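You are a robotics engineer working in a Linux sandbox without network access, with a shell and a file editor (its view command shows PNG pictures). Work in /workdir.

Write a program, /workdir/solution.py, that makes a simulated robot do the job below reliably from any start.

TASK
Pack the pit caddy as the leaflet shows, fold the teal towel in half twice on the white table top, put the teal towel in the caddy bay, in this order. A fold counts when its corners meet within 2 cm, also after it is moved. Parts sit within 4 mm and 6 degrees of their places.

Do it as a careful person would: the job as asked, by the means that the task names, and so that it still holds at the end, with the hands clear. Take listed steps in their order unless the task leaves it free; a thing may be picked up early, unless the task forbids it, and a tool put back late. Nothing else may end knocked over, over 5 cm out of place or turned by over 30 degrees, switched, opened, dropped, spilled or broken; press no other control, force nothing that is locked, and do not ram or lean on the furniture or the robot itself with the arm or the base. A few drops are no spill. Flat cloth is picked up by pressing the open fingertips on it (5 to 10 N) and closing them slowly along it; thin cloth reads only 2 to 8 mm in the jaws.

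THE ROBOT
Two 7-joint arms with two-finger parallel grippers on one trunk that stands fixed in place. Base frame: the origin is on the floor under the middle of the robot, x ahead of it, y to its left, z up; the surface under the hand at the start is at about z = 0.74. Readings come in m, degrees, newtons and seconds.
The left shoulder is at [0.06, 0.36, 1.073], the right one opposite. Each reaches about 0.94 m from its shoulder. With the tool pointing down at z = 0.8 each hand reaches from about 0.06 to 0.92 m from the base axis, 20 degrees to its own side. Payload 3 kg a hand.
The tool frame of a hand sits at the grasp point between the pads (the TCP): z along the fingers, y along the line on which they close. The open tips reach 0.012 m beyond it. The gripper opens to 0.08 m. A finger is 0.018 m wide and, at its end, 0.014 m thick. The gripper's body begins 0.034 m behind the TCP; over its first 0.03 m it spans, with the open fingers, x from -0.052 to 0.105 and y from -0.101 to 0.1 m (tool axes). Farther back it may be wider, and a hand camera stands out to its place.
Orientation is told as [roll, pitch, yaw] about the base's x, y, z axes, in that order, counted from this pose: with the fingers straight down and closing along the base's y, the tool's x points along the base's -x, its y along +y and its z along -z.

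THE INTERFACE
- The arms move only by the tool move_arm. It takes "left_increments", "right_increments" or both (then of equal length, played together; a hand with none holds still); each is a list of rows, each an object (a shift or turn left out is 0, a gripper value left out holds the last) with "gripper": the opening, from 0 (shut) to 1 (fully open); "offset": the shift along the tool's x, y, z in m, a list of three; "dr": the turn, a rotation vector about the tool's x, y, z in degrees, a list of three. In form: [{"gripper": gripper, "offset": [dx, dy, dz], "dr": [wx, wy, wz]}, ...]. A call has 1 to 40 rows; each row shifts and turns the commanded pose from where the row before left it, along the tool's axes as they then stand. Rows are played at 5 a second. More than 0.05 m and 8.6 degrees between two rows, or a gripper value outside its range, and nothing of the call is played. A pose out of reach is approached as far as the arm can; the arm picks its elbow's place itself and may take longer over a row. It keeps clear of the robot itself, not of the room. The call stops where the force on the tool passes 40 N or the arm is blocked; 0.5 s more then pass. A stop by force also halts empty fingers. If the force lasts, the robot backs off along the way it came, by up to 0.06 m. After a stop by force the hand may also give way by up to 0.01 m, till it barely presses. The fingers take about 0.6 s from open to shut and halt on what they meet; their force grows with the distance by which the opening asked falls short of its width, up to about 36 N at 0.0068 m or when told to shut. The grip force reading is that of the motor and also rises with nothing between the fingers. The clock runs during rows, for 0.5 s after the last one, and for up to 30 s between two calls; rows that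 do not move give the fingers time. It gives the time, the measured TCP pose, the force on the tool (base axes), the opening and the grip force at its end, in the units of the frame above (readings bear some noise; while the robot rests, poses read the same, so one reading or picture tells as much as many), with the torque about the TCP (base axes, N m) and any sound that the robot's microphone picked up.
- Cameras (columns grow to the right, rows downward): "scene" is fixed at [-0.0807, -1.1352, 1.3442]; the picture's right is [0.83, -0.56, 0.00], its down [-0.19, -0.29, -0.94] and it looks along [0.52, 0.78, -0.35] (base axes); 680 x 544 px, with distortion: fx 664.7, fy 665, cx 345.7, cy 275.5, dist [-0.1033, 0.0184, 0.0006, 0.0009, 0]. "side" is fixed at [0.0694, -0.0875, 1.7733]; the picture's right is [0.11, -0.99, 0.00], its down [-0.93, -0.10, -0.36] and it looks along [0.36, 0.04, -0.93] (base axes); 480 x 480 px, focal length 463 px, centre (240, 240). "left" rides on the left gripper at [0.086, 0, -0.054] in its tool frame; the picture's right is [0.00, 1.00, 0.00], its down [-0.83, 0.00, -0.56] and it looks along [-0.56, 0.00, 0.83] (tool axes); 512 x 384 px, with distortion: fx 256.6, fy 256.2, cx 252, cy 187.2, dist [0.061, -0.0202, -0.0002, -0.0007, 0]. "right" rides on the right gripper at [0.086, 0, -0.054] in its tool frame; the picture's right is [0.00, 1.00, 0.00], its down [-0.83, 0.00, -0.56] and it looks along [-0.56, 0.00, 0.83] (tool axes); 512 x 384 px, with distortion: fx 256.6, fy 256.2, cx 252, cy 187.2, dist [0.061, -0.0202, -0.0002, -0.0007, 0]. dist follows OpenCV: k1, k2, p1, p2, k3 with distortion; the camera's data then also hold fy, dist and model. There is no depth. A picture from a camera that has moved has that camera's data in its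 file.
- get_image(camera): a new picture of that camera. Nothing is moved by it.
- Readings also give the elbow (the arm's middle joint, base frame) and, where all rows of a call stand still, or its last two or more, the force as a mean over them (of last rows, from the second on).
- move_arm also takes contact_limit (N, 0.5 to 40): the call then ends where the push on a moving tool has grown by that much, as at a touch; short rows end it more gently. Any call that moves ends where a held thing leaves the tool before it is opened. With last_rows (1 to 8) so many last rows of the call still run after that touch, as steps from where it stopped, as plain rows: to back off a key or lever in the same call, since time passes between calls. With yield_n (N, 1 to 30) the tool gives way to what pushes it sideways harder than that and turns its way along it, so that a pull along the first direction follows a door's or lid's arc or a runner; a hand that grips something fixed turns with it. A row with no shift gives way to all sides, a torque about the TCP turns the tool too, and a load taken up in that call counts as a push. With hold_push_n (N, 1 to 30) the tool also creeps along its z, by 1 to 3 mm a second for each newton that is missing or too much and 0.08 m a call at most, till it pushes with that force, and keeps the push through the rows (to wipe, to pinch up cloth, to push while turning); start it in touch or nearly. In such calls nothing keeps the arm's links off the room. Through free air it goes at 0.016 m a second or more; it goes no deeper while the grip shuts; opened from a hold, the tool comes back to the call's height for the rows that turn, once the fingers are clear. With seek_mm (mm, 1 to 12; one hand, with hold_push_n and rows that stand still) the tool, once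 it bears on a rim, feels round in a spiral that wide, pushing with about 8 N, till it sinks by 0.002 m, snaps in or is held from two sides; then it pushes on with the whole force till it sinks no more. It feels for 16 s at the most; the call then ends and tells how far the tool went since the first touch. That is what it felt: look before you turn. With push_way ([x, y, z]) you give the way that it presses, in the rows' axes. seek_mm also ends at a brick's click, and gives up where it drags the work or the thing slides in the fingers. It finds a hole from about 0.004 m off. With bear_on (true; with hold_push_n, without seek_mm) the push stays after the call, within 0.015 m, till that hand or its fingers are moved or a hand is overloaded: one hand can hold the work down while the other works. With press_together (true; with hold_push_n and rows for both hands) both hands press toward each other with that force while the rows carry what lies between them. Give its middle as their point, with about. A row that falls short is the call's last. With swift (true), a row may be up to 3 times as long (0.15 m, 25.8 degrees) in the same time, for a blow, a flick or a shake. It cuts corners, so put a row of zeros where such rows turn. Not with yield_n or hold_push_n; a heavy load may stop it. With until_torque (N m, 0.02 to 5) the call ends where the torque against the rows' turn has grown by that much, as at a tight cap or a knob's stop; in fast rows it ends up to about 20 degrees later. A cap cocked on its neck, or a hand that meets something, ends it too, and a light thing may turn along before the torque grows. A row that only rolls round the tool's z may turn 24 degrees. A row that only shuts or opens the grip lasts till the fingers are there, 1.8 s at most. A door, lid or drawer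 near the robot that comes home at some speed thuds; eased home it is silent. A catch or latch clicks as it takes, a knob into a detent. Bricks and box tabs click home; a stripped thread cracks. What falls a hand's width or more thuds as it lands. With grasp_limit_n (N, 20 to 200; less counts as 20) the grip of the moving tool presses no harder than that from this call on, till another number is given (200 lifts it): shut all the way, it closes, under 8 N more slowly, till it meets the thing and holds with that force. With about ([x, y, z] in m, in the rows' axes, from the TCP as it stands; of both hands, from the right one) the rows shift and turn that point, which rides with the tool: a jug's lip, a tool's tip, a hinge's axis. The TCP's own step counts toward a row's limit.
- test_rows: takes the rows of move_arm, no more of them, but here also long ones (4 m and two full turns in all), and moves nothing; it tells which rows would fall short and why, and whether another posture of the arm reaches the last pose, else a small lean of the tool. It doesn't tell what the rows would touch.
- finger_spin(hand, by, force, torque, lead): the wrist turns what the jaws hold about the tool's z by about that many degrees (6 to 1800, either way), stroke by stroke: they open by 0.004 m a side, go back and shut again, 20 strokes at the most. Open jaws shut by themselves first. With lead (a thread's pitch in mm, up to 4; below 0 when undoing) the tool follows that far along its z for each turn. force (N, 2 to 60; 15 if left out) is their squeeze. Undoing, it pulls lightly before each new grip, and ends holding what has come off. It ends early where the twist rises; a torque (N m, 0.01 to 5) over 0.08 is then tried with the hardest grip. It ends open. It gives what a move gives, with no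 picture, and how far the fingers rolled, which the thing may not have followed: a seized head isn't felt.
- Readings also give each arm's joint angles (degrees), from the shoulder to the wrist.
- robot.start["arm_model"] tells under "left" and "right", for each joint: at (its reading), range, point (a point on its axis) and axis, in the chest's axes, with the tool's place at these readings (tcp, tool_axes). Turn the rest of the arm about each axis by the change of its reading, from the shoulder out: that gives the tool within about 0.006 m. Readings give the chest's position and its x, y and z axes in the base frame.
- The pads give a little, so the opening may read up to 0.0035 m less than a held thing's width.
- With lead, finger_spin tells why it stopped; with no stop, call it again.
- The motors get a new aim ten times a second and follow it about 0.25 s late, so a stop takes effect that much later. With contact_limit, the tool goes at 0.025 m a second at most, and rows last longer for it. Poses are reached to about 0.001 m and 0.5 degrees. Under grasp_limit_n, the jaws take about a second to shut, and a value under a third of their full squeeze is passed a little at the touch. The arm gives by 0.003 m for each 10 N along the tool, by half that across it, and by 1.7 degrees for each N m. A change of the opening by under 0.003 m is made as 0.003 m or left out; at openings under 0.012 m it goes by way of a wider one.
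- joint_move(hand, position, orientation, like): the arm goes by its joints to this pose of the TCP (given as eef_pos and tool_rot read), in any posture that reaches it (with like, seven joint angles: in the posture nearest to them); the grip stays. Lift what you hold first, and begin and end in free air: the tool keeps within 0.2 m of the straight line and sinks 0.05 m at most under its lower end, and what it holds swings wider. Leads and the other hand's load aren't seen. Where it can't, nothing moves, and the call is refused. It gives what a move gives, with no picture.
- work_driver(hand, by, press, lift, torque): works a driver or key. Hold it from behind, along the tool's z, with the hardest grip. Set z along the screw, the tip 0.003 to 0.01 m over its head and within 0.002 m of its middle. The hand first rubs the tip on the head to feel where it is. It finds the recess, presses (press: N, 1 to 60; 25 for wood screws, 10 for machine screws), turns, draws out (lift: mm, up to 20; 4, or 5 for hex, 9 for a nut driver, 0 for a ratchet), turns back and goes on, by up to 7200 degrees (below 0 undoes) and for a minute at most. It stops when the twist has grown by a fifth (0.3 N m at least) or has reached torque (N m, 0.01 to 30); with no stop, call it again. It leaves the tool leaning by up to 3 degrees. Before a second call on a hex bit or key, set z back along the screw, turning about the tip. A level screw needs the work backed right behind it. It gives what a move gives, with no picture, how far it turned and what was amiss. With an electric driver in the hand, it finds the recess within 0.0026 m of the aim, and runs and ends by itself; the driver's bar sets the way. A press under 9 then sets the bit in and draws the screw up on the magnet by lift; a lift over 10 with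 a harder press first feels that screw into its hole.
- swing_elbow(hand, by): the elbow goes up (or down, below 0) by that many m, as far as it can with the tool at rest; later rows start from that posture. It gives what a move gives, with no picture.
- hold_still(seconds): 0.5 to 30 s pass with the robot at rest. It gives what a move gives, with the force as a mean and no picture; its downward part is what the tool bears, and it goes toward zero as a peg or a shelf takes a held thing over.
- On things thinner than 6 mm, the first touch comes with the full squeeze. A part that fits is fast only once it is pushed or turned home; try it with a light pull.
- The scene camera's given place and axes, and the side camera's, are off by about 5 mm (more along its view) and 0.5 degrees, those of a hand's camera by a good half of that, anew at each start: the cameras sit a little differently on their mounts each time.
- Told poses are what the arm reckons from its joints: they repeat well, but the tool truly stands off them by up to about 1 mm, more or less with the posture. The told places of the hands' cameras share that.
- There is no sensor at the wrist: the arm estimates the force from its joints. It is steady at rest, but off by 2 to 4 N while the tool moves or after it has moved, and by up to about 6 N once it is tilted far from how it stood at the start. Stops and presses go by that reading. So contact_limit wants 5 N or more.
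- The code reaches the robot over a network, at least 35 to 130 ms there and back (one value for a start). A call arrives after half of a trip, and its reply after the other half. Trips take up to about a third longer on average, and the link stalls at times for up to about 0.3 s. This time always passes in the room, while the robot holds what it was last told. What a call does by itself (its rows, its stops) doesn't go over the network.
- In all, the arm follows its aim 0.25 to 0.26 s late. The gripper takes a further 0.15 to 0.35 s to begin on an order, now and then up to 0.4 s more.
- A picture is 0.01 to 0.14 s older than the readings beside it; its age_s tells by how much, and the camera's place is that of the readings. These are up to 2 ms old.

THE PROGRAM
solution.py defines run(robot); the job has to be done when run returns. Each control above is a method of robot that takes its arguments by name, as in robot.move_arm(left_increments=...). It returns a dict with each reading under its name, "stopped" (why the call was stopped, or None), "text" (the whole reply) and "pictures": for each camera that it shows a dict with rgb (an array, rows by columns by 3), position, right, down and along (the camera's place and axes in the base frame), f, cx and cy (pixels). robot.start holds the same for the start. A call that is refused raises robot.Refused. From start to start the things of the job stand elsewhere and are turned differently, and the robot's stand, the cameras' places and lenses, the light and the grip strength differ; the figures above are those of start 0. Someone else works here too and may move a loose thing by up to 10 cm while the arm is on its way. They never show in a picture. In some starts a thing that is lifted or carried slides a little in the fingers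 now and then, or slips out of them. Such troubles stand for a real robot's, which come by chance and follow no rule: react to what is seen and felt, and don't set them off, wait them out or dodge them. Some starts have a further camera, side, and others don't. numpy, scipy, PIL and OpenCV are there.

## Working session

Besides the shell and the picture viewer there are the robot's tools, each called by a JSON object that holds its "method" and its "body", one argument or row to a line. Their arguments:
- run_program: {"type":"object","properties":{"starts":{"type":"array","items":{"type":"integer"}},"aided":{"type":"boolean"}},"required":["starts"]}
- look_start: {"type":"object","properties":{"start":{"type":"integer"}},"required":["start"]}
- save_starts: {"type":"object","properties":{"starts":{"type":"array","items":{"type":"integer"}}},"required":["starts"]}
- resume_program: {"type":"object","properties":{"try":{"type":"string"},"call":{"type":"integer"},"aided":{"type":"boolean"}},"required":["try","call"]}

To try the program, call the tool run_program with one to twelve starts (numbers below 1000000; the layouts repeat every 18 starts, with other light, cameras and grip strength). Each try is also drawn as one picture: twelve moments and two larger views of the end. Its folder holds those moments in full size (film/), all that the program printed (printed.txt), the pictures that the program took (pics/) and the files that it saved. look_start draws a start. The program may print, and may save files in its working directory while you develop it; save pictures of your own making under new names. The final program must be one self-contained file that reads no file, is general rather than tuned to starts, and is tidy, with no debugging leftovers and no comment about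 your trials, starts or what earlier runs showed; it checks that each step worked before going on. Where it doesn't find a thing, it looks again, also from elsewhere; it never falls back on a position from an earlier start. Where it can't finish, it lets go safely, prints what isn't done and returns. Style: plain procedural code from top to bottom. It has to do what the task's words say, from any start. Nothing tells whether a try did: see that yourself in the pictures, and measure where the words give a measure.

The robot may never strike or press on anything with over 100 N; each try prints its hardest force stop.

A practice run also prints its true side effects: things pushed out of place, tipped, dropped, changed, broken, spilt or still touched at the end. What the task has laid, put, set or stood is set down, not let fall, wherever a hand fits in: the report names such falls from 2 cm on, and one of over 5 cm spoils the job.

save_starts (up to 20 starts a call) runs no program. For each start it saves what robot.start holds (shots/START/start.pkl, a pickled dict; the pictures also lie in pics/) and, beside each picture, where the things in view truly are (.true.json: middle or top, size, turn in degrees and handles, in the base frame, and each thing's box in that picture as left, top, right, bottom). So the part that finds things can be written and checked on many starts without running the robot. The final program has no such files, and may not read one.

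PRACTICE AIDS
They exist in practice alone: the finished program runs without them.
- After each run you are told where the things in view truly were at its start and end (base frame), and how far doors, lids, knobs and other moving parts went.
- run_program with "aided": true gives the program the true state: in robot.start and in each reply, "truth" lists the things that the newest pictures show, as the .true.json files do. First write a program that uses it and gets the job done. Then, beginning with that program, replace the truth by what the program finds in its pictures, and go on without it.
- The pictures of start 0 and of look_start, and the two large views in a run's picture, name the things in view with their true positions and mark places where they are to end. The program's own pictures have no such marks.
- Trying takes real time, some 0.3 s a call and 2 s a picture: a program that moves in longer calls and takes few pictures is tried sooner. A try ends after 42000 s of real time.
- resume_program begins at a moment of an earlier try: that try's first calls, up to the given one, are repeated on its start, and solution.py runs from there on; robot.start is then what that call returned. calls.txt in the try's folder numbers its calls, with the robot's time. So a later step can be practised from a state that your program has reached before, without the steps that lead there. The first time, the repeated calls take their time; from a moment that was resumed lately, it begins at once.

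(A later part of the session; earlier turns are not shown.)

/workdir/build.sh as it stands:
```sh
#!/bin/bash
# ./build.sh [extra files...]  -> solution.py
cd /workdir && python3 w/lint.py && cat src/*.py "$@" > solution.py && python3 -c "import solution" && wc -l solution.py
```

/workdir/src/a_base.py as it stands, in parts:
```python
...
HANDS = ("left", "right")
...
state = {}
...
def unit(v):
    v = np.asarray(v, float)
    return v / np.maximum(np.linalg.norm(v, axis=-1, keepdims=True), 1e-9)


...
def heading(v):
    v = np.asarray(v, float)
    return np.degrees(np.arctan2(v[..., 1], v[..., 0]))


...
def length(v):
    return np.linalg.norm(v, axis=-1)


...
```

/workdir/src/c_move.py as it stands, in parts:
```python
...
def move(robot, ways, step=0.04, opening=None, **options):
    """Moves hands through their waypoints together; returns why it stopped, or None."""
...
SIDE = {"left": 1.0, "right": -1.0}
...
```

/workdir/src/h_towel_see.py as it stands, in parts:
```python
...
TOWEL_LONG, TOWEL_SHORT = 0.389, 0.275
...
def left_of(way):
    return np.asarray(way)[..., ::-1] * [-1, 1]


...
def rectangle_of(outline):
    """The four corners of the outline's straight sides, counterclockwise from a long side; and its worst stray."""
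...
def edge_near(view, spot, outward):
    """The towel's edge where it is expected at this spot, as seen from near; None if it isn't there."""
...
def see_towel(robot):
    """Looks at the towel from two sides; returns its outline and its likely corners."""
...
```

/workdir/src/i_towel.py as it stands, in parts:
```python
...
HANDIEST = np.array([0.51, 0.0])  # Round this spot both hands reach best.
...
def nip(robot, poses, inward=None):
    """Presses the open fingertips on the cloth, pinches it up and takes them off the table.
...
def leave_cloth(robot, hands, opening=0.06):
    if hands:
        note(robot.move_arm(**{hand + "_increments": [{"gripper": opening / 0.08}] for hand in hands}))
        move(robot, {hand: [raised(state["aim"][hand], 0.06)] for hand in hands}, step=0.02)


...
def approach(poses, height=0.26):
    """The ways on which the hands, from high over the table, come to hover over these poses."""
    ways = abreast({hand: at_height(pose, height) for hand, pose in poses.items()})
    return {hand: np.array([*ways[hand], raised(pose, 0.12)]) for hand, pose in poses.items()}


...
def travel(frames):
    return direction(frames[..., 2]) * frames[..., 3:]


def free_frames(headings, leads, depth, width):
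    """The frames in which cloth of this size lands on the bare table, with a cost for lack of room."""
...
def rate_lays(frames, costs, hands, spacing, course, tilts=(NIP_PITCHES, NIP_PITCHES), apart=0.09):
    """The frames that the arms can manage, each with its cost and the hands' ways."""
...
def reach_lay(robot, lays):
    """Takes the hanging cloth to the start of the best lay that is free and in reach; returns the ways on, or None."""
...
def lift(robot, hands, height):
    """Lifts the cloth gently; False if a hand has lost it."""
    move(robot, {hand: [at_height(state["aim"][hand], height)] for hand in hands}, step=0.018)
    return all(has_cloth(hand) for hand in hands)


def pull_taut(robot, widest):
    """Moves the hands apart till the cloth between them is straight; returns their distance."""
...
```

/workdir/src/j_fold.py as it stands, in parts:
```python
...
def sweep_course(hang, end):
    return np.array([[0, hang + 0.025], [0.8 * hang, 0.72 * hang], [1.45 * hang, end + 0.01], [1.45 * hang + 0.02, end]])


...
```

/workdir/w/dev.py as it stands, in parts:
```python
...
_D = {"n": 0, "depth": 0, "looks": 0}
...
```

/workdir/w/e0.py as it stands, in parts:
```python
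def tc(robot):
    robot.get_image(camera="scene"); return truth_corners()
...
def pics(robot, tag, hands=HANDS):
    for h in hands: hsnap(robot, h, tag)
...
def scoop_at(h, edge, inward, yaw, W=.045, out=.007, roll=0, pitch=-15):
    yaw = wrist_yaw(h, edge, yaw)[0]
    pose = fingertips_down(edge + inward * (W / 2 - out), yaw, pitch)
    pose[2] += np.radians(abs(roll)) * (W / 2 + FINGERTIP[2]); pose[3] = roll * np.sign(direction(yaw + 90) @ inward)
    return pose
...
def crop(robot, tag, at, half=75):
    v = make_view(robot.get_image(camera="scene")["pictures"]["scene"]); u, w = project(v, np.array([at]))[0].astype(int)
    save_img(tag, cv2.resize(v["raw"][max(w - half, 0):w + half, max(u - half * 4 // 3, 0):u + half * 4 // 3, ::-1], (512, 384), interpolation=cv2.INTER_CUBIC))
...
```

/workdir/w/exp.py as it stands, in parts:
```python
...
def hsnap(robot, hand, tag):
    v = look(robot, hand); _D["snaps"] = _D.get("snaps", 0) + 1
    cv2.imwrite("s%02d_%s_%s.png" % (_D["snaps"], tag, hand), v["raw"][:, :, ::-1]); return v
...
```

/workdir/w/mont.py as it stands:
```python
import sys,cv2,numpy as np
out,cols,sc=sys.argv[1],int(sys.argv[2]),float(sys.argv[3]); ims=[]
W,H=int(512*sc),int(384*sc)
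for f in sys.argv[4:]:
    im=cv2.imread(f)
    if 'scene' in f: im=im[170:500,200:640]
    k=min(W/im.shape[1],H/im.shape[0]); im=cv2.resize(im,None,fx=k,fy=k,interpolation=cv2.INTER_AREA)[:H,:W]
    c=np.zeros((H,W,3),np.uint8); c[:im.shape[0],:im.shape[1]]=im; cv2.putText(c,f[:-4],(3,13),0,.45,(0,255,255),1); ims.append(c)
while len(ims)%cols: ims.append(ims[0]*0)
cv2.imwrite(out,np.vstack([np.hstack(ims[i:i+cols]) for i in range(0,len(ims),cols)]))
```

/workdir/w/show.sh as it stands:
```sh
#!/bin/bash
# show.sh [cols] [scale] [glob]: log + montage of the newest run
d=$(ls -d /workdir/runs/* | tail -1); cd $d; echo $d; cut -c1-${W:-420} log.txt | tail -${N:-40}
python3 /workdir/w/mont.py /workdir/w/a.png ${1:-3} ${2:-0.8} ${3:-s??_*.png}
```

{"method": "resume_program", "body": {
  "try": "074_start27",
  "call": 560,
  "aided": true
}}

```text
start 27: the program ran to its end; ended at 926 s after 47 calls; force stops 0; side effects: none; picture: runs/094_start27/film.png
truly, at the start (base frame, m): white dish wheel middle [0.271, 0.147, 0.752], turned -86.0 degrees; white dish wheel middle [0.394, 0.13, 0.752], turned -109.0 degrees; white dish wheel middle [0.595, 0.062, 0.752], turned -1.0 degrees; white dish wheel middle [0.485, 0.068, 0.752], turned -14.0 degrees; red oil bottle middle [0.324, 0.05, 0.784], turned 107.0 degrees; yellow oil bottle middle [0.343, -0.082, 0.784], turned -135.0 degrees; green oil bottle middle [0.599, 0.227, 0.784], turned -31.0 degrees; purple oil bottle middle [0.398, 0.052, 0.784], turned -70.0 degrees; short race pack middle [0.519, -0.044, 0.788], turned -52.0 degrees; short race pack middle [0.424, -0.026, 0.788], turned -128.0 degrees; teal towel middle [0.687, -0.143, 0.761], its own corners [[0.659, -0.113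, 0.741], [0.605, -0.196, 0.743], [0.79, -0.18, 0.741], [0.752, -0.027, 0.754]], 25% lying open; white table top top [0.55, -0.1, 0.74], turned -90.0 degrees; caddy bay top [0.358, 0.33, 0.744], turned -90.0 degrees; pit caddy middle [0.41, 0.33, 0.799], turned -90.0 degrees; leaflet middle [0.736, 0.327, 0.873], turned -90.0 degrees
truly, at the end (base frame, m): white dish wheel middle [0.503, 0.417, 0.806], turned -85.0 degrees; white dish wheel middle [0.503, 0.418, 0.831], turned 103.0 degrees; white dish wheel middle [0.503, 0.418, 0.781], turned 159.0 degrees; white dish wheel middle [0.503, 0.418, 0.756], turned -143.0 degrees; red oil bottle middle [0.477, 0.358, 0.788], turned 37.0 degrees; yellow oil bottle middle [0.529, 0.358, 0.788], turned 171.0 degrees; green oil bottle middle [0.478, 0.228, 0.788], turned -1.0 degrees; purple oil bottle middle [0.529, 0.228, 0.788], turned -104.0 degrees; short race pack middle [0.503, 0.272, 0.792], turned -90.0 degrees; short race pack middle [0.503, 0.314, 0.792], turned -90.0 degrees; teal towel middle [0.382, -0.033, 0.751], its own corners [[0.403, -0.158, 0.741], [0.46, -0.052, 0.743], [0.451, -0.01, 0.741], [0.474, -0.053, 0.741]], 28% lying open; white table top top [0.55, -0.1, 0.74], turned -90.0 degrees; caddy bay top [0.357, 0.33, 0.744], turned -90.0 degrees; pit caddy middle [0.409, 0.33, 0.799], turned -90.0 degrees; leaflet middle [0.736, 0.327, 0.873], turned -90.0 degrees
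VARIANT 0
strip   7 [ 199 -117    1] [ 196 -122    1] [-195 -121   10] [-196 -118    1] len 395 391 [0.0501, 0.0501]
pinch   12 [ 193 -100    1] [ 187 -106    1] [-184 -104   11] [-192 -106    3] len 385 371 [0.002, 0.0501]
ridge   14 [123 -82   1] [114 -85   2] [-111  -87   10] [-121  -89    3] len 244 225 [0.002, 0.0501]
None
grip    18 [123 -81   1] [114 -85   2] [-111  -87   10] [-120  -89    3] len 243 225 [0.002, 0.0028]
None
None
None
down    28 [114 -81   1] [101 -83   2] [-97 -82   9] [-108  -85    3] len 222 198 [0.002, 0.0095]
grip    30 [114 -81   1] [100 -84   2] [-90 -84  10] [-97 -87   3] len 211 190 [0.002, 0.0031]
None [  0.37   -0.083   0.884   0.18  -10.     12.31 ] [  0.479  -0.059   0.804   0.139 -13.119 192.314]
hang    34 [  27  118 -163] [   0   33 -124] [ -32   27 -118] [ -22   40 -145] g117 [0.002, 0.0031]
start   40 [ -38   75 -210] [  -5   -2 -117] [ -40  -43 -104] [ -24  -31 -131] g159 [0.002, 0.0031]
left    46 [189  58 -88] [ 94 -17 -86] [ 51 -16 -88] [ 98 -31 -88] g156 [0.0605, 0.0596]
```

```bash
cd /workdir; N=0 w/show.sh 5 0.7
```

```text
/workdir/runs/094_start27
```

View /workdir/w/a.png

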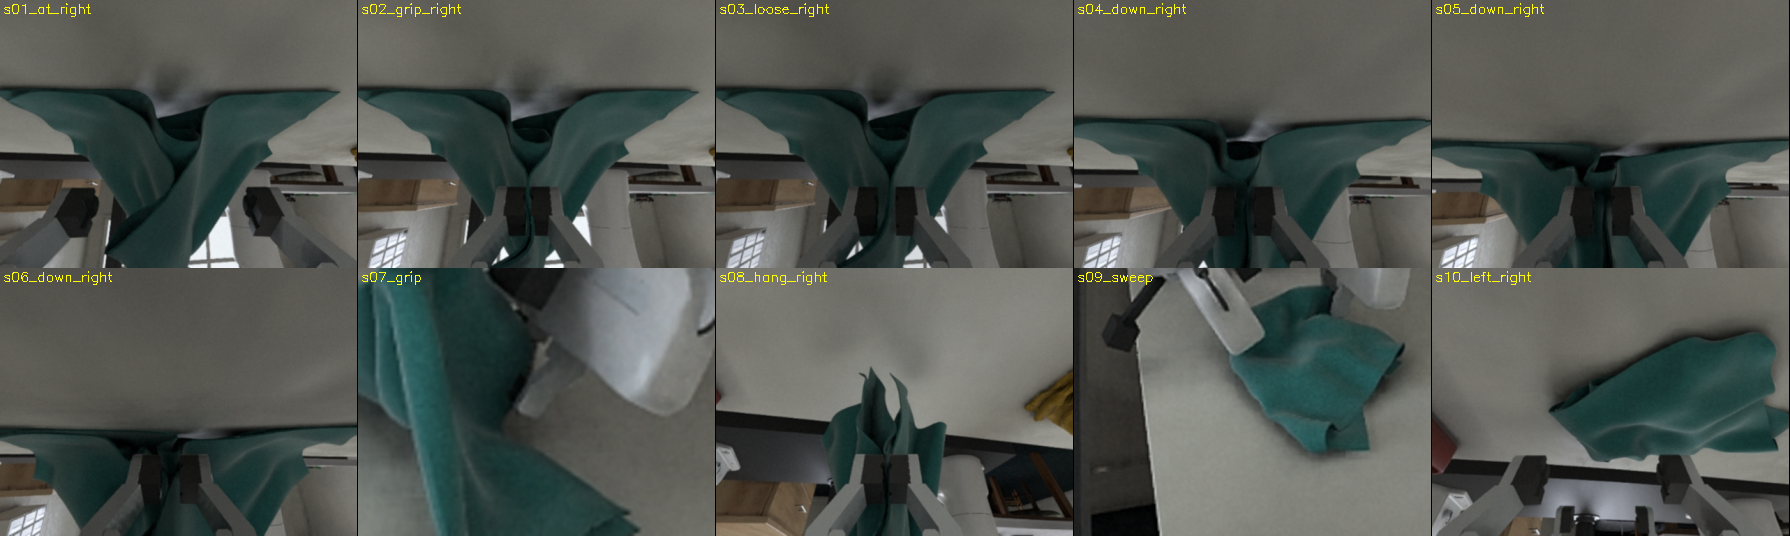

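```bash
cd /workdir
cat >> w/e0.py <<'E'
def pk(robot, tag, outward):
    c = tc(robot); d = c[:, :2] - c[:, :2].mean(0)
    print("%-6s" % tag, _D["n"], *np.round(np.c_[d @ left_of(outward), d @ outward, c[:, 2] - .74] * 1000).astype(int), "g%.0f" % (1000 * length(c[:, None] - c).max()), list(state["width"].values())); return c
def dress(robot, W=.03, out=.0095, roll=7, inset=.018):
    o, _ = see_towel(robot); c, stray = rectangle_of(o); t = tc(robot)[:, :2].mean(0); print((length(np.roll(c, -1, 0) - c) * 1000).round(), stray)
    e = max((c[:2], c[2:]), key=lambda e: length(e.mean(0) - t)); inward = left_of(unit(e[1] - e[0])); ends = dict(zip(HANDS, sorted(e, key=lambda p: -p[1]))); across = unit(ends["left"] - ends["right"])
    pk(robot, "before", -inward)
    spots = {h: ends[h] - SIDE[h] * across * inset for h in HANDS}
    pose = lambda h: scoop_at(h, spots[h], inward, heading(across) - 90 - 90 * SIDE[h], W, out, roll)
    print(move(robot, approach({h: pose(h) for h in HANDS}), opening=W))
    for h in HANDS: spots[h] = edge_near(hsnap(robot, h, "near"), spots[h] - SIDE[h] * across * .01, -inward) + SIDE[h] * across * .01
    nip(robot, {h: pose(h) for h in HANDS}, inward); pk(robot, "scoop", -inward)
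    lift(robot, HANDS, .18); spacing = pull_taut(robot, length((state["aim"]["left"] - state["aim"]["right"])[:2]) + .012); pk(robot, "hang", -inward); pics(robot, "hang"); crop(robot, "hang", state["aim"]["right"][:3] - [0, -.08, .06])
    course = sweep_course(TOWEL_SHORT / 2 - 0.018, 0.012); frames, costs = free_frames([-10, 0, 10], [np.sign(-inward[0])], course[-1, 0], .22); costs += 2 * length(frames[:, :2] - travel(frames) * .07 - HANDIEST + [0, .1])
    ways = reach_lay(robot, rate_lays(frames, costs, HANDS, spacing, course, [[-15], [-15]]))
    move(robot, ways, step=.014); leave_cloth(robot, HANDS); pk(robot, "laid", state["way"]); pics(robot, "laid", ["right"]); state["towel"] = state["towel"] - .06 * state["way"]
E
cat > w/e1.py <<'E'
CKPT = 174
def experiment(robot):
    state.update(towel=np.array([.37, -.06]), released=[])
    dress(robot); dress(robot); see_towel(robot)
E
./build.sh w/dev.py w/exp.py w/e0.py w/e1.py | tail -1
```

```text
2515 solution.py
```

{"method": "resume_program", "body": {
  "try": "090_start27",
  "call": 601,
  "aided": true
}}

```text
start 27: the program ran to its end; ended at 1019 s after 86 calls; force stops 0; side effects: none; picture: runs/095_start27/film.png
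truly, at the start (base frame, m): white dish wheel middle [0.271, 0.147, 0.752], turned -86.0 degrees; white dish wheel middle [0.394, 0.13, 0.752], turned -109.0 degrees; white dish wheel middle [0.595, 0.062, 0.752], turned -1.0 degrees; white dish wheel middle [0.485, 0.068, 0.752], turned -14.0 degrees; red oil bottle middle [0.324, 0.05, 0.784], turned 107.0 degrees; yellow oil bottle middle [0.343, -0.082, 0.784], turned -135.0 degrees; green oil bottle middle [0.599, 0.227, 0.784], turned -31.0 degrees; purple oil bottle middle [0.398, 0.052, 0.784], turned -70.0 degrees; short race pack middle [0.519, -0.044, 0.788], turned -52.0 degrees; short race pack middle [0.424, -0.026, 0.788], turned -128.0 degrees; teal towel middle [0.687, -0.143, 0.761], its own corners [[0.659, -0.113, 0.741], [0.605, -0.196, 0.743], [0.79, -0.18, 0.741], [0.752, -0.027, 0.754]], 25% lying open; white table top top [0.55, -0.1, 0.74], turned -90.0 degrees; caddy bay top [0.358, 0.33, 0.744], turned -90.0 degrees; pit caddy middle [0.41, 0.33, 0.799], turned -90.0 degrees; leaflet middle [0.736, 0.327, 0.873], turned -90.0 degrees
truly, at the end (base frame, m): white dish wheel middle [0.503, 0.417, 0.806], turned -85.0 degrees; white dish wheel middle [0.503, 0.418, 0.831], turned 103.0 degrees; white dish wheel middle [0.503, 0.418, 0.781], turned 159.0 degrees; white dish wheel middle [0.503, 0.418, 0.756], turned -143.0 degrees; red oil bottle middle [0.477, 0.358, 0.788], turned 37.0 degrees; yellow oil bottle middle [0.529, 0.358, 0.788], turned 171.0 degrees; green oil bottle middle [0.478, 0.228, 0.788], turned -1.0 degrees; purple oil bottle middle [0.529, 0.228, 0.788], turned -104.0 degrees; short race pack middle [0.503, 0.272, 0.792], turned -90.0 degrees; short race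 pack middle [0.503, 0.314, 0.792], turned -90.0 degrees; teal towel middle [0.562, -0.079, 0.756], its own corners [[0.606, 0.017, 0.741], [0.563, 0.0, 0.745], [0.548, -0.162, 0.748], [0.5, -0.113, 0.743]], 23% lying open; white table top top [0.55, -0.1, 0.74], turned -90.0 degrees; caddy bay top [0.357, 0.33, 0.744], turned -90.0 degrees; yellow club t-shirt middle [0.425, -0.458, 0.776], its own corners (two of the hem, then the upper outer ends) [[0.346, -0.458, 0.742], [0.417, -0.447, 0.742], [0.472, -0.55, 0.741], [0.37, -0.375, 0.741]], the middle of its top edge [0.506, -0.47, 0.745], 19% lying open; pit caddy middle [0.409, 0.33, 0.799], turned -90.0 degrees
[196. 138. 203. 136.] 0.006645310864596623
before 9 [10  0  1] [-5 -5  2] [-13  -3   1] [7 9 1] g23 [0.0795, 0.0801]
None
scoop  18 [ 9 -1  1] [-3 -4  1] [-13  -4   1] [6 9 1] g23 [0.0, 0.0025]
hang   22 [ 8 75 52] [ 3 69 56] [-15 -78   1] [  4 -66   1] g163 [0.0, 0.0025]
laid   32 [ 28 -75  12] [ 13 -79  13] [-30  69   1] [-11  85   1] g167 [0.0605, 0.0599]
[131. 178. 252. 142.] 0.028071535987687548
before 41 [-76 -25  12] [-80  -9  13] [70 26  1] [86  7  1] g167 [0.0801, 0.0798]
None
scoop  53 [-82 -24   2] [-83  -7   7] [75 25  1] [90  6  1] g175 [0.0034, 0.002]
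hang   59 [-63   9  45] [-55 -48 123] [53 48 91] [65 -9  1] g175 [0.002, 0.0017]
laid   72 [-71 -65   1] [-62 -20   5] [95 23  8] [38 62  3] g188 [0.0599, 0.0605]
```

```bash
cd /workdir; N=0 w/show.sh 7 0.5
```

```text
/workdir/runs/095_start27
```

View /workdir/w/a.png

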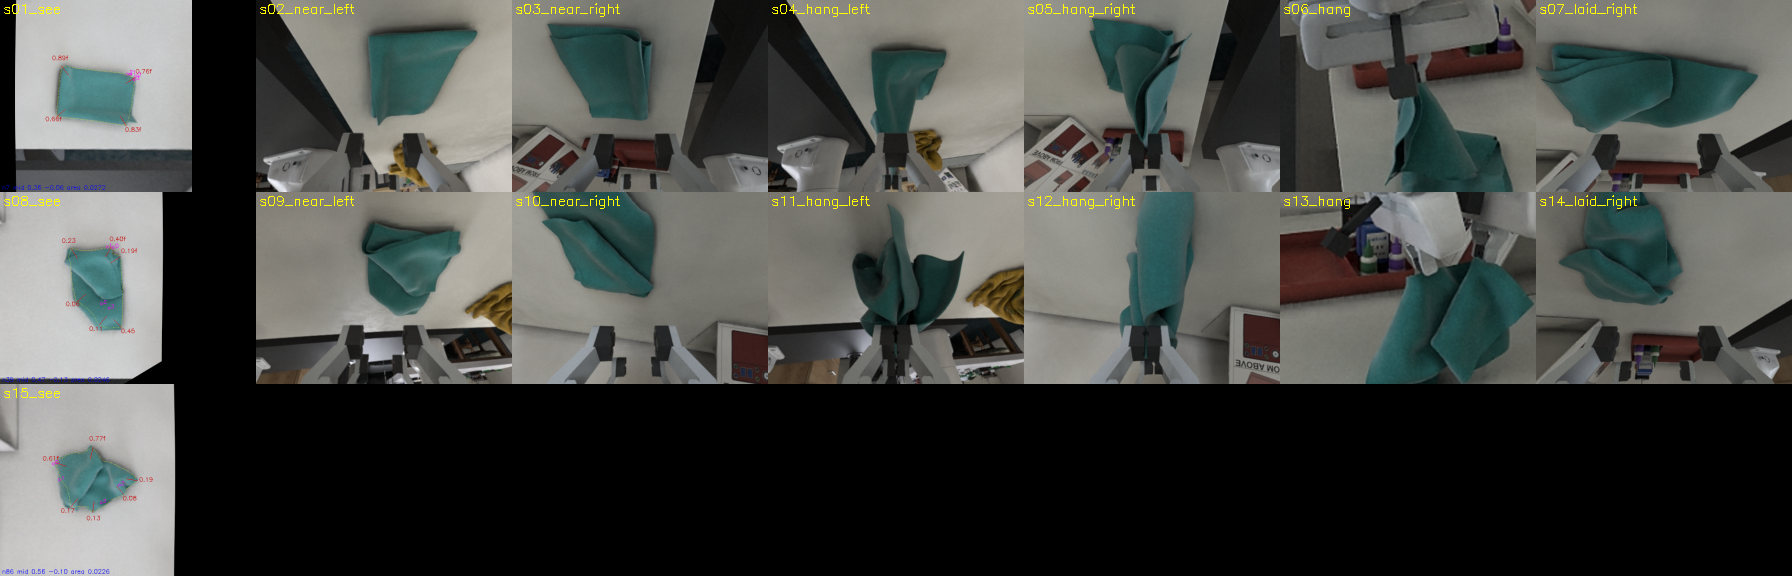

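```bash
cd /workdir; wc -l src/*.py; cat build.sh; cat src/j_fold.py
```

```text
    80 src/a_base.py
   201 src/b_cam.py
   179 src/c_move.py
   100 src/d_world.py
   280 src/e_find.py
   131 src/f_survey.py
   349 src/g_pack.py
   240 src/h_towel_see.py
   320 src/i_towel.py
   236 src/j_fold.py
    13 src/y_run.py
  2129 total
#!/bin/bash
# ./build.sh [extra files...]  -> solution.py
cd /workdir && python3 w/lint.py && cat src/*.py "$@" > solution.py && python3 -c "import solution" && wc -l solution.py


# ---------------------------------------------------------------- folding the towel

# The towel after each fold: its size along the fold and across it, and how ragged its outline may be.
STRIP = (TOWEL_LONG + 0.003, TOWEL_SHORT / 2, 0.0095)
PACKET = (TOWEL_SHORT / 2 + 0.002, TOWEL_LONG / 2 + 0.007, 0.0044)
RIDGE_LIFT, RIDGE_REACH, RIDGE_TIPS, RIDGE_SLOPE = 0.085, 0.108, 0.05, 17
GATE = np.array([BAY[0], -CADDY_HALF[1] - 0.065])
SCOOP_OPENING, SCOOP_ROLL = 0.03, 7
TIP_LEAD = 0.013  # A corner that is let go comes to lie this far ahead of the fingers.


def fold_course(size):
    """The course on which hanging cloth is laid backward till past its middle, and then brought onto its lower hem."""
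    hang, apex = size - FLAP, size / 2 - FLAP - 0.01
    return np.array([[0.03, hang + 0.015], [0.03, hang - 0.004], [0.03 - 0.3 * hang, 0.83 * hang], [apex / 2 - hang, apex],
                     [-size / 2 - 0.005, apex], [-0.06, 0.055], [-TIP_LEAD, 0.012]])


def corner_near(view, spot, inward):
    """The square corner that lies near this spot and opens this way; None if there is none."""
    outline = towel_outline([view], spot - 0.09, spot + 0.09)
    return next((corner["tip"] for corner in ([] if outline is None else corners_of(outline, [view]))
                 if corner["square"] and corner["inward"] @ inward > 0.92 and length(corner["tip"] - spot) < 0.055), None)


def fold_down(robot, ways, insets):
    """Follows the ways of a fold, and sets the held corners on the lower ones; False if those don't lie flat."""
    if move(robot, {hand: way[:-1] for hand, way in ways.items()}, step=0.012):
        return False
    onward, across = state["way"], unit((ways["left"] - ways["right"])[-1, :2])
    spots = {hand: ways[hand][-1, :2] + TIP_LEAD * onward + SIDE[hand] * insets[hand] * across for hand in HANDS}
    seen = {hand: corner_near(look(robot, hand), spots[hand], -unit(onward + SIDE[hand] * across)) for hand in HANDS}
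    if any(corner is None for corner in seen.values()):
        return False
    misses = {hand: seen[hand] - spots[hand] for hand in HANDS}
    wider = (misses["left"] - misses["right"]) @ across
    shifts = {hand: np.r_[misses[hand] - SIDE[hand] * across * max(wider - 0.006, 0) / 2, 0, 0, 0, 0] for hand in HANDS}
    return not move(robot, {hand: ways[hand][-2:] + shifts[hand] for hand in HANDS}, step=0.01)


def fold_along(robot, spacing, lead):
    """Folds the towel that hangs by a long side; False if it still hangs."""
    frames, costs = free_frames(np.arange(-50, 51, 10), [lead], TOWEL_SHORT / 2 + 0.02, TOWEL_LONG + 0.02)
    costs += 2 * length(frames[:, :2] - travel(frames) * TOWEL_SHORT / 4 - HANDIEST)
    ways = reach_lay(robot, rate_lays(frames, costs, HANDS, spacing, fold_course(TOWEL_SHORT)))
    if ways and fold_down(robot, ways, dict.fromkeys(HANDS, (TOWEL_LONG - spacing) / 2)):
        leave_cloth(robot, HANDS)
        state.update(folds=1, towel=state["towel"] - 0.06 * state["way"], way=-state["way"])
        return True
    lift(robot, HANDS, SAFE_HEIGHT)
    return False


def sweep_course(hang, end):
    return np.array([[0, hang + 0.025], [0.8 * hang, 0.72 * hang], [1.45 * hang, end + 0.01], [1.45 * hang + 0.02, end]])


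def ridge_ways(first, loop, outward):
    """The poses for the second fold: one hand pinches the loop and lifts it, the other takes the ridge that rises."""
    second, out = OTHER[first], np.concatenate([outward, np.zeros(outward.shape[:-1] + (4,))], -1)
    pinch = fingertips_down(loop + 0.004 * outward, wrist_yaw(first, loop, heading(-outward))[0], -15)
    take = raised(fingertips_down(loop - RIDGE_REACH * outward,
                                  wrist_yaw(second, loop, heading(outward))[0], -33), RIDGE_TIPS)
    lifted = pinch + [0, 0, RIDGE_LIFT, 0, -5, 0]
    return {first: np.stack([pinch, lifted, lifted], -2),
            second: np.stack([raised(take, 0.06) - 0.07 * out, raised(take, 0.04) - 0.04 * out, take], -2)}


def ridge_effort(first, loop, outward):
    crossed = np.maximum(-SIDE[first] * outward[..., 1] - 0.35, 0)
    return np.maximum(effort(ridge_ways(first, loop, outward)), 0.6 + 0.39 * cramped(first, loop)) + 10 * crossed


def packet_lays(pitches, spacing):
    """The ways of laying the second fold so that it points at the end of the caddy's bay."""
    course = sweep_course(TOWEL_LONG / 2 - 0.022, 0.014)
    before, aside, askew, lead = lattice(span(0.07, 0.19, 0.02), span(-0.04, 0.1, 0.02), np.arange(-30, 31, 10), [-1, 1]).T
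    way = direction(state["caddy"][2] + 90 + askew)
    ends = in_caddy(GATE)[:2] - way * before[:, None] - left_of(way) * aside[:, None]
    frames = np.c_[ends, heading(way * lead[:, None]), lead]
    rim = lattice(np.linspace(-course[-1, 0], 0, 4), [-0.08, 0.08])
    room = room_at(ends[:, None] + way[:, None] * rim[:, :1] + left_of(way)[:, None] * rim[:, 1:]).min(axis=1)
    swing = np.abs(frames[:, 2] + 90 - heading(state["aim"]["left"] - state["aim"]["right"]) % 360)
    costs = 0.006 * np.abs(askew) + 0.5 * np.abs(aside) / before + 0.001 * np.abs(wrap(swing)) + 3 * np.abs(before - 0.12)
    fit = (room > 0.01) & (np.abs(frames[:, 2]) < 115) & (np.abs(aside) < 0.6 * before)
    return rate_lays(frames[fit], costs[fit], HANDS, spacing, course, pitches, apart=0.04)


def take_ridge(robot, first, loop, outward):
    """Gets hold of the strip's fold line with both hands and brings it level; False if a hand misses."""
    second, ways = OTHER[first], ridge_ways(first, loop, outward)
    if not nip(robot, {first: ways[first][0]}) or not has_cloth(first, 4) or go(robot, first, ways[first][1], step=0.01):
        return False
    for lower in (0.0, 0.012):
        if go(robot, second, *raised(ways[second][1:], -lower), step=0.025, opening=0.08):
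            return False
        note(robot.move_arm(**{second + "_increments": [{"gripper": part} for part in (0.7, 0.45, 0.2, 0.0)]}))
        if has_cloth(second, 4):
            pivot, pose = state["aim"][first], state["aim"][second]
            tilt = Rotation.from_rotvec(np.r_[left_of(outward), 0] * RIDGE_SLOPE, degrees=True).as_matrix()
            level = pose_from(pivot[:3] + tilt @ (pose[:3] - pivot[:3]), tilt @ tool_axes(pose))
            level[5] = pose[5]
            return not move(robot, {first: [raised(pivot, 0.135)], second: [raised(level, 0.135)]}, step=0.015)
        set_jaws(robot, second, 0.08)
    return False


def fold_across(robot, loop, outward):
    """Folds the strip in half, given the middle of its folded side; False if the arms can't."""
    cloud = obstacles()
    for first in sorted(HANDS, key=lambda hand: ridge_effort(hand, loop, outward)):
        ways = ridge_ways(first, loop, outward)
        lead_in = approach({hand: raised(way[0], 0 if hand == first else -0.1) for hand, way in ways.items()}, 0.17)
        if (ridge_effort(first, loop, outward) < 1.15 and effort(lead_in) < 1.15
                and all(free_hands([*lead_in[hand], *ways[hand]], cloud, 0.08) for hand in HANDS)
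                and in_reach(robot, {hand: [*lead_in[hand], *raised(ways[hand], 0.003)] for hand in HANDS})):
            break
    else:
        return False
    if move(robot, lead_in, opening=NIP_OPENING):
        return True
    seen = edge_near(look(robot, first), loop, outward)
    if seen is None:
        return True
    if take_ridge(robot, first, seen, outward) and all(has_cloth(hand, 4) for hand in HANDS):
        aims = state["aim"]
        lays = packet_lays([[aims[hand][4]] for hand in HANDS], length((aims["left"] - aims["right"])[:2]))
        ways = reach_lay(robot, lays)
        if ways and not move(robot, ways, step=0.014):
            leave_cloth(robot, HANDS)
            state.update(folds=2, towel=state["towel"] - 0.08 * state["way"])
            return True
    give_up(robot)
    return True


def fold_towel(robot):
    """Spreads the towel till it lies flat and folds it twice, starting anew whenever a fold isn't neat."""
    while state["rounds"] < 60:
        state["rounds"] += 1
        outline, corners = see_towel(robot)
        strip = loop_of(outline, state["way"], *STRIP) if state["folds"] == 1 else None
        if strip:
            return
        hands, spacing, flaps = lift_towel(robot, outline, corners)
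        long_side = abs(flaps) == 2 and abs(spacing + 0.032 - TOWEL_LONG) < 0.015
        if hands and not (long_side and fold_along(robot, spacing, np.sign(flaps))):
            lay_flat(robot, hands, spacing, flaps)
    raise Unfinished("the towel could not be folded neatly")


# ---------------------------------------------------------------- putting the towel away

def see_packet(robot):
    """Looks straight down at the folded towel and the caddy; returns the towel's outline, or None."""
    stand_back(robot)
    x, y = state["towel"]
    for ahead in (0.055, 0.11):
        place = np.r_[max(x + ahead, 0.42), (2 * y + state["caddy"][1]) / 3, state["table"] + SAFE_HEIGHT]
        view = look_from(robot, "left", np.r_[place, 0, 25, 0])
        outline = towel_outline([view], *work_area(), height=0.004)
        if outline is not None and follow_caddy(view):
            state["towel"] = centre_of(outline)
            break
    return outline


def draw_packet(robot, loop, outward, course):
    """Scoops up the packet's fold and draws it along a course of places in the caddy's frame and heights.

    Most of the packet stays on what it lies on, which keeps the layers together.
    """
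    roll = np.radians(SCOOP_ROLL)
    spots = np.array([in_caddy(spot)[:2] for spot in course[:, :2]])
    yaws = segment(wrap(heading(outward) - 90), state["caddy"][2], len(course) + 1)[1:]

    def way_for(loop, pitch):
        scoop = fingertips_down(loop + outward * (0.0095 - SCOOP_OPENING / 2), wrap(heading(outward) - 90), pitch)
        scoop += [0, 0, roll * (SCOOP_OPENING / 2 + FINGERTIP[2]), -SCOOP_ROLL, 0, 0]
        scoop[2] += CADDY_FLOOR * (np.abs(caddy_spots(loop)) < CADDY_HALF).all()
        return np.vstack([scoop, fingertips_down(spots, yaws, pitch) + course[:, 2:] * np.eye(6)[2]])

    cloud = obstacles()
    for pitch in sorted((-15, 12, 20), key=lambda pitch: max(effort({"left": way_for(loop, pitch)}), 0.5)):
        way = way_for(loop, pitch)
        if free_hands(way, cloud, SCOOP_OPENING, 0.002) and in_reach(robot, {"left": [raised(way[0], 0.12), *way]}):
            break
    else:
        return False
    if hop(robot, {"left": raised(way[0], 0.12)}, opening=SCOOP_OPENING):
        return False
    loop = edge_near(look(robot, "left"), loop, outward)
    if loop is None:
        return False
    way = way_for(loop, pitch)
    done = nip(robot, {"left": way[0]}, -outward) and has_cloth("left", 4)
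    if done:
        way[0] = raised(state["aim"]["left"], 0.01)
        done = not any(go(robot, "left", *stretch, step=0.012) for stretch in np.array_split(way, 2))
        state["way"] = direction(state["aim"]["left"][5] + 90)
    done = done and has_cloth("left")
    leave_cloth(robot, ["left"], 0.026)
    return done


def stow_towel(robot):
    """Draws the packet up to the bay's end, looks at it again and draws it in; False if it isn't neat."""
    lined_up = False
    for _ in range(7):
        outline = see_packet(robot)
        if outline is None:
            return False
        in_bay = (np.abs(caddy_spots(outline) - BAY) < BAY_HALF + 0.002).all(axis=1)
        packet = loop_of(outline, state["way"], *PACKET[:2], PACKET[2] + 0.003 * in_bay.any())
        if packet is None or in_bay.all():
            return packet is not None
        grip = caddy_spots(packet[0] - 0.02 * packet[1])
        if lined_up:
            over = np.array([[-0.165, 0.07], [-0.14, 0.085], [-0.10, 0.085], [-0.04, 0.055], [0.02, 0.035], [0.086, 0.018]])
            course = np.c_[np.full(len(over), BAY[0]), over][over[:, 0] > min(grip[1] + 0.015, 0.08)]
        else:
            goal = np.r_[GATE[0], max(GATE[1] - 0.02, grip[1] + 0.05)]
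            course = np.c_[grip + np.outer([0.25, 0.7, 1], goal - grip), [0.09, 0.05, 0.014]]
        if draw_packet(robot, *packet, course):
            state["towel"], lined_up = state["aim"]["left"][:2] - 0.08 * state["way"], True
    raise Unfinished("the folded towel could not be put into the bay")


def pack_towel(robot):
    chart_table(robot)
    fold_towel(robot)
    while not stow_towel(robot):
        state["folds"] = 0
        fold_towel(robot)
```

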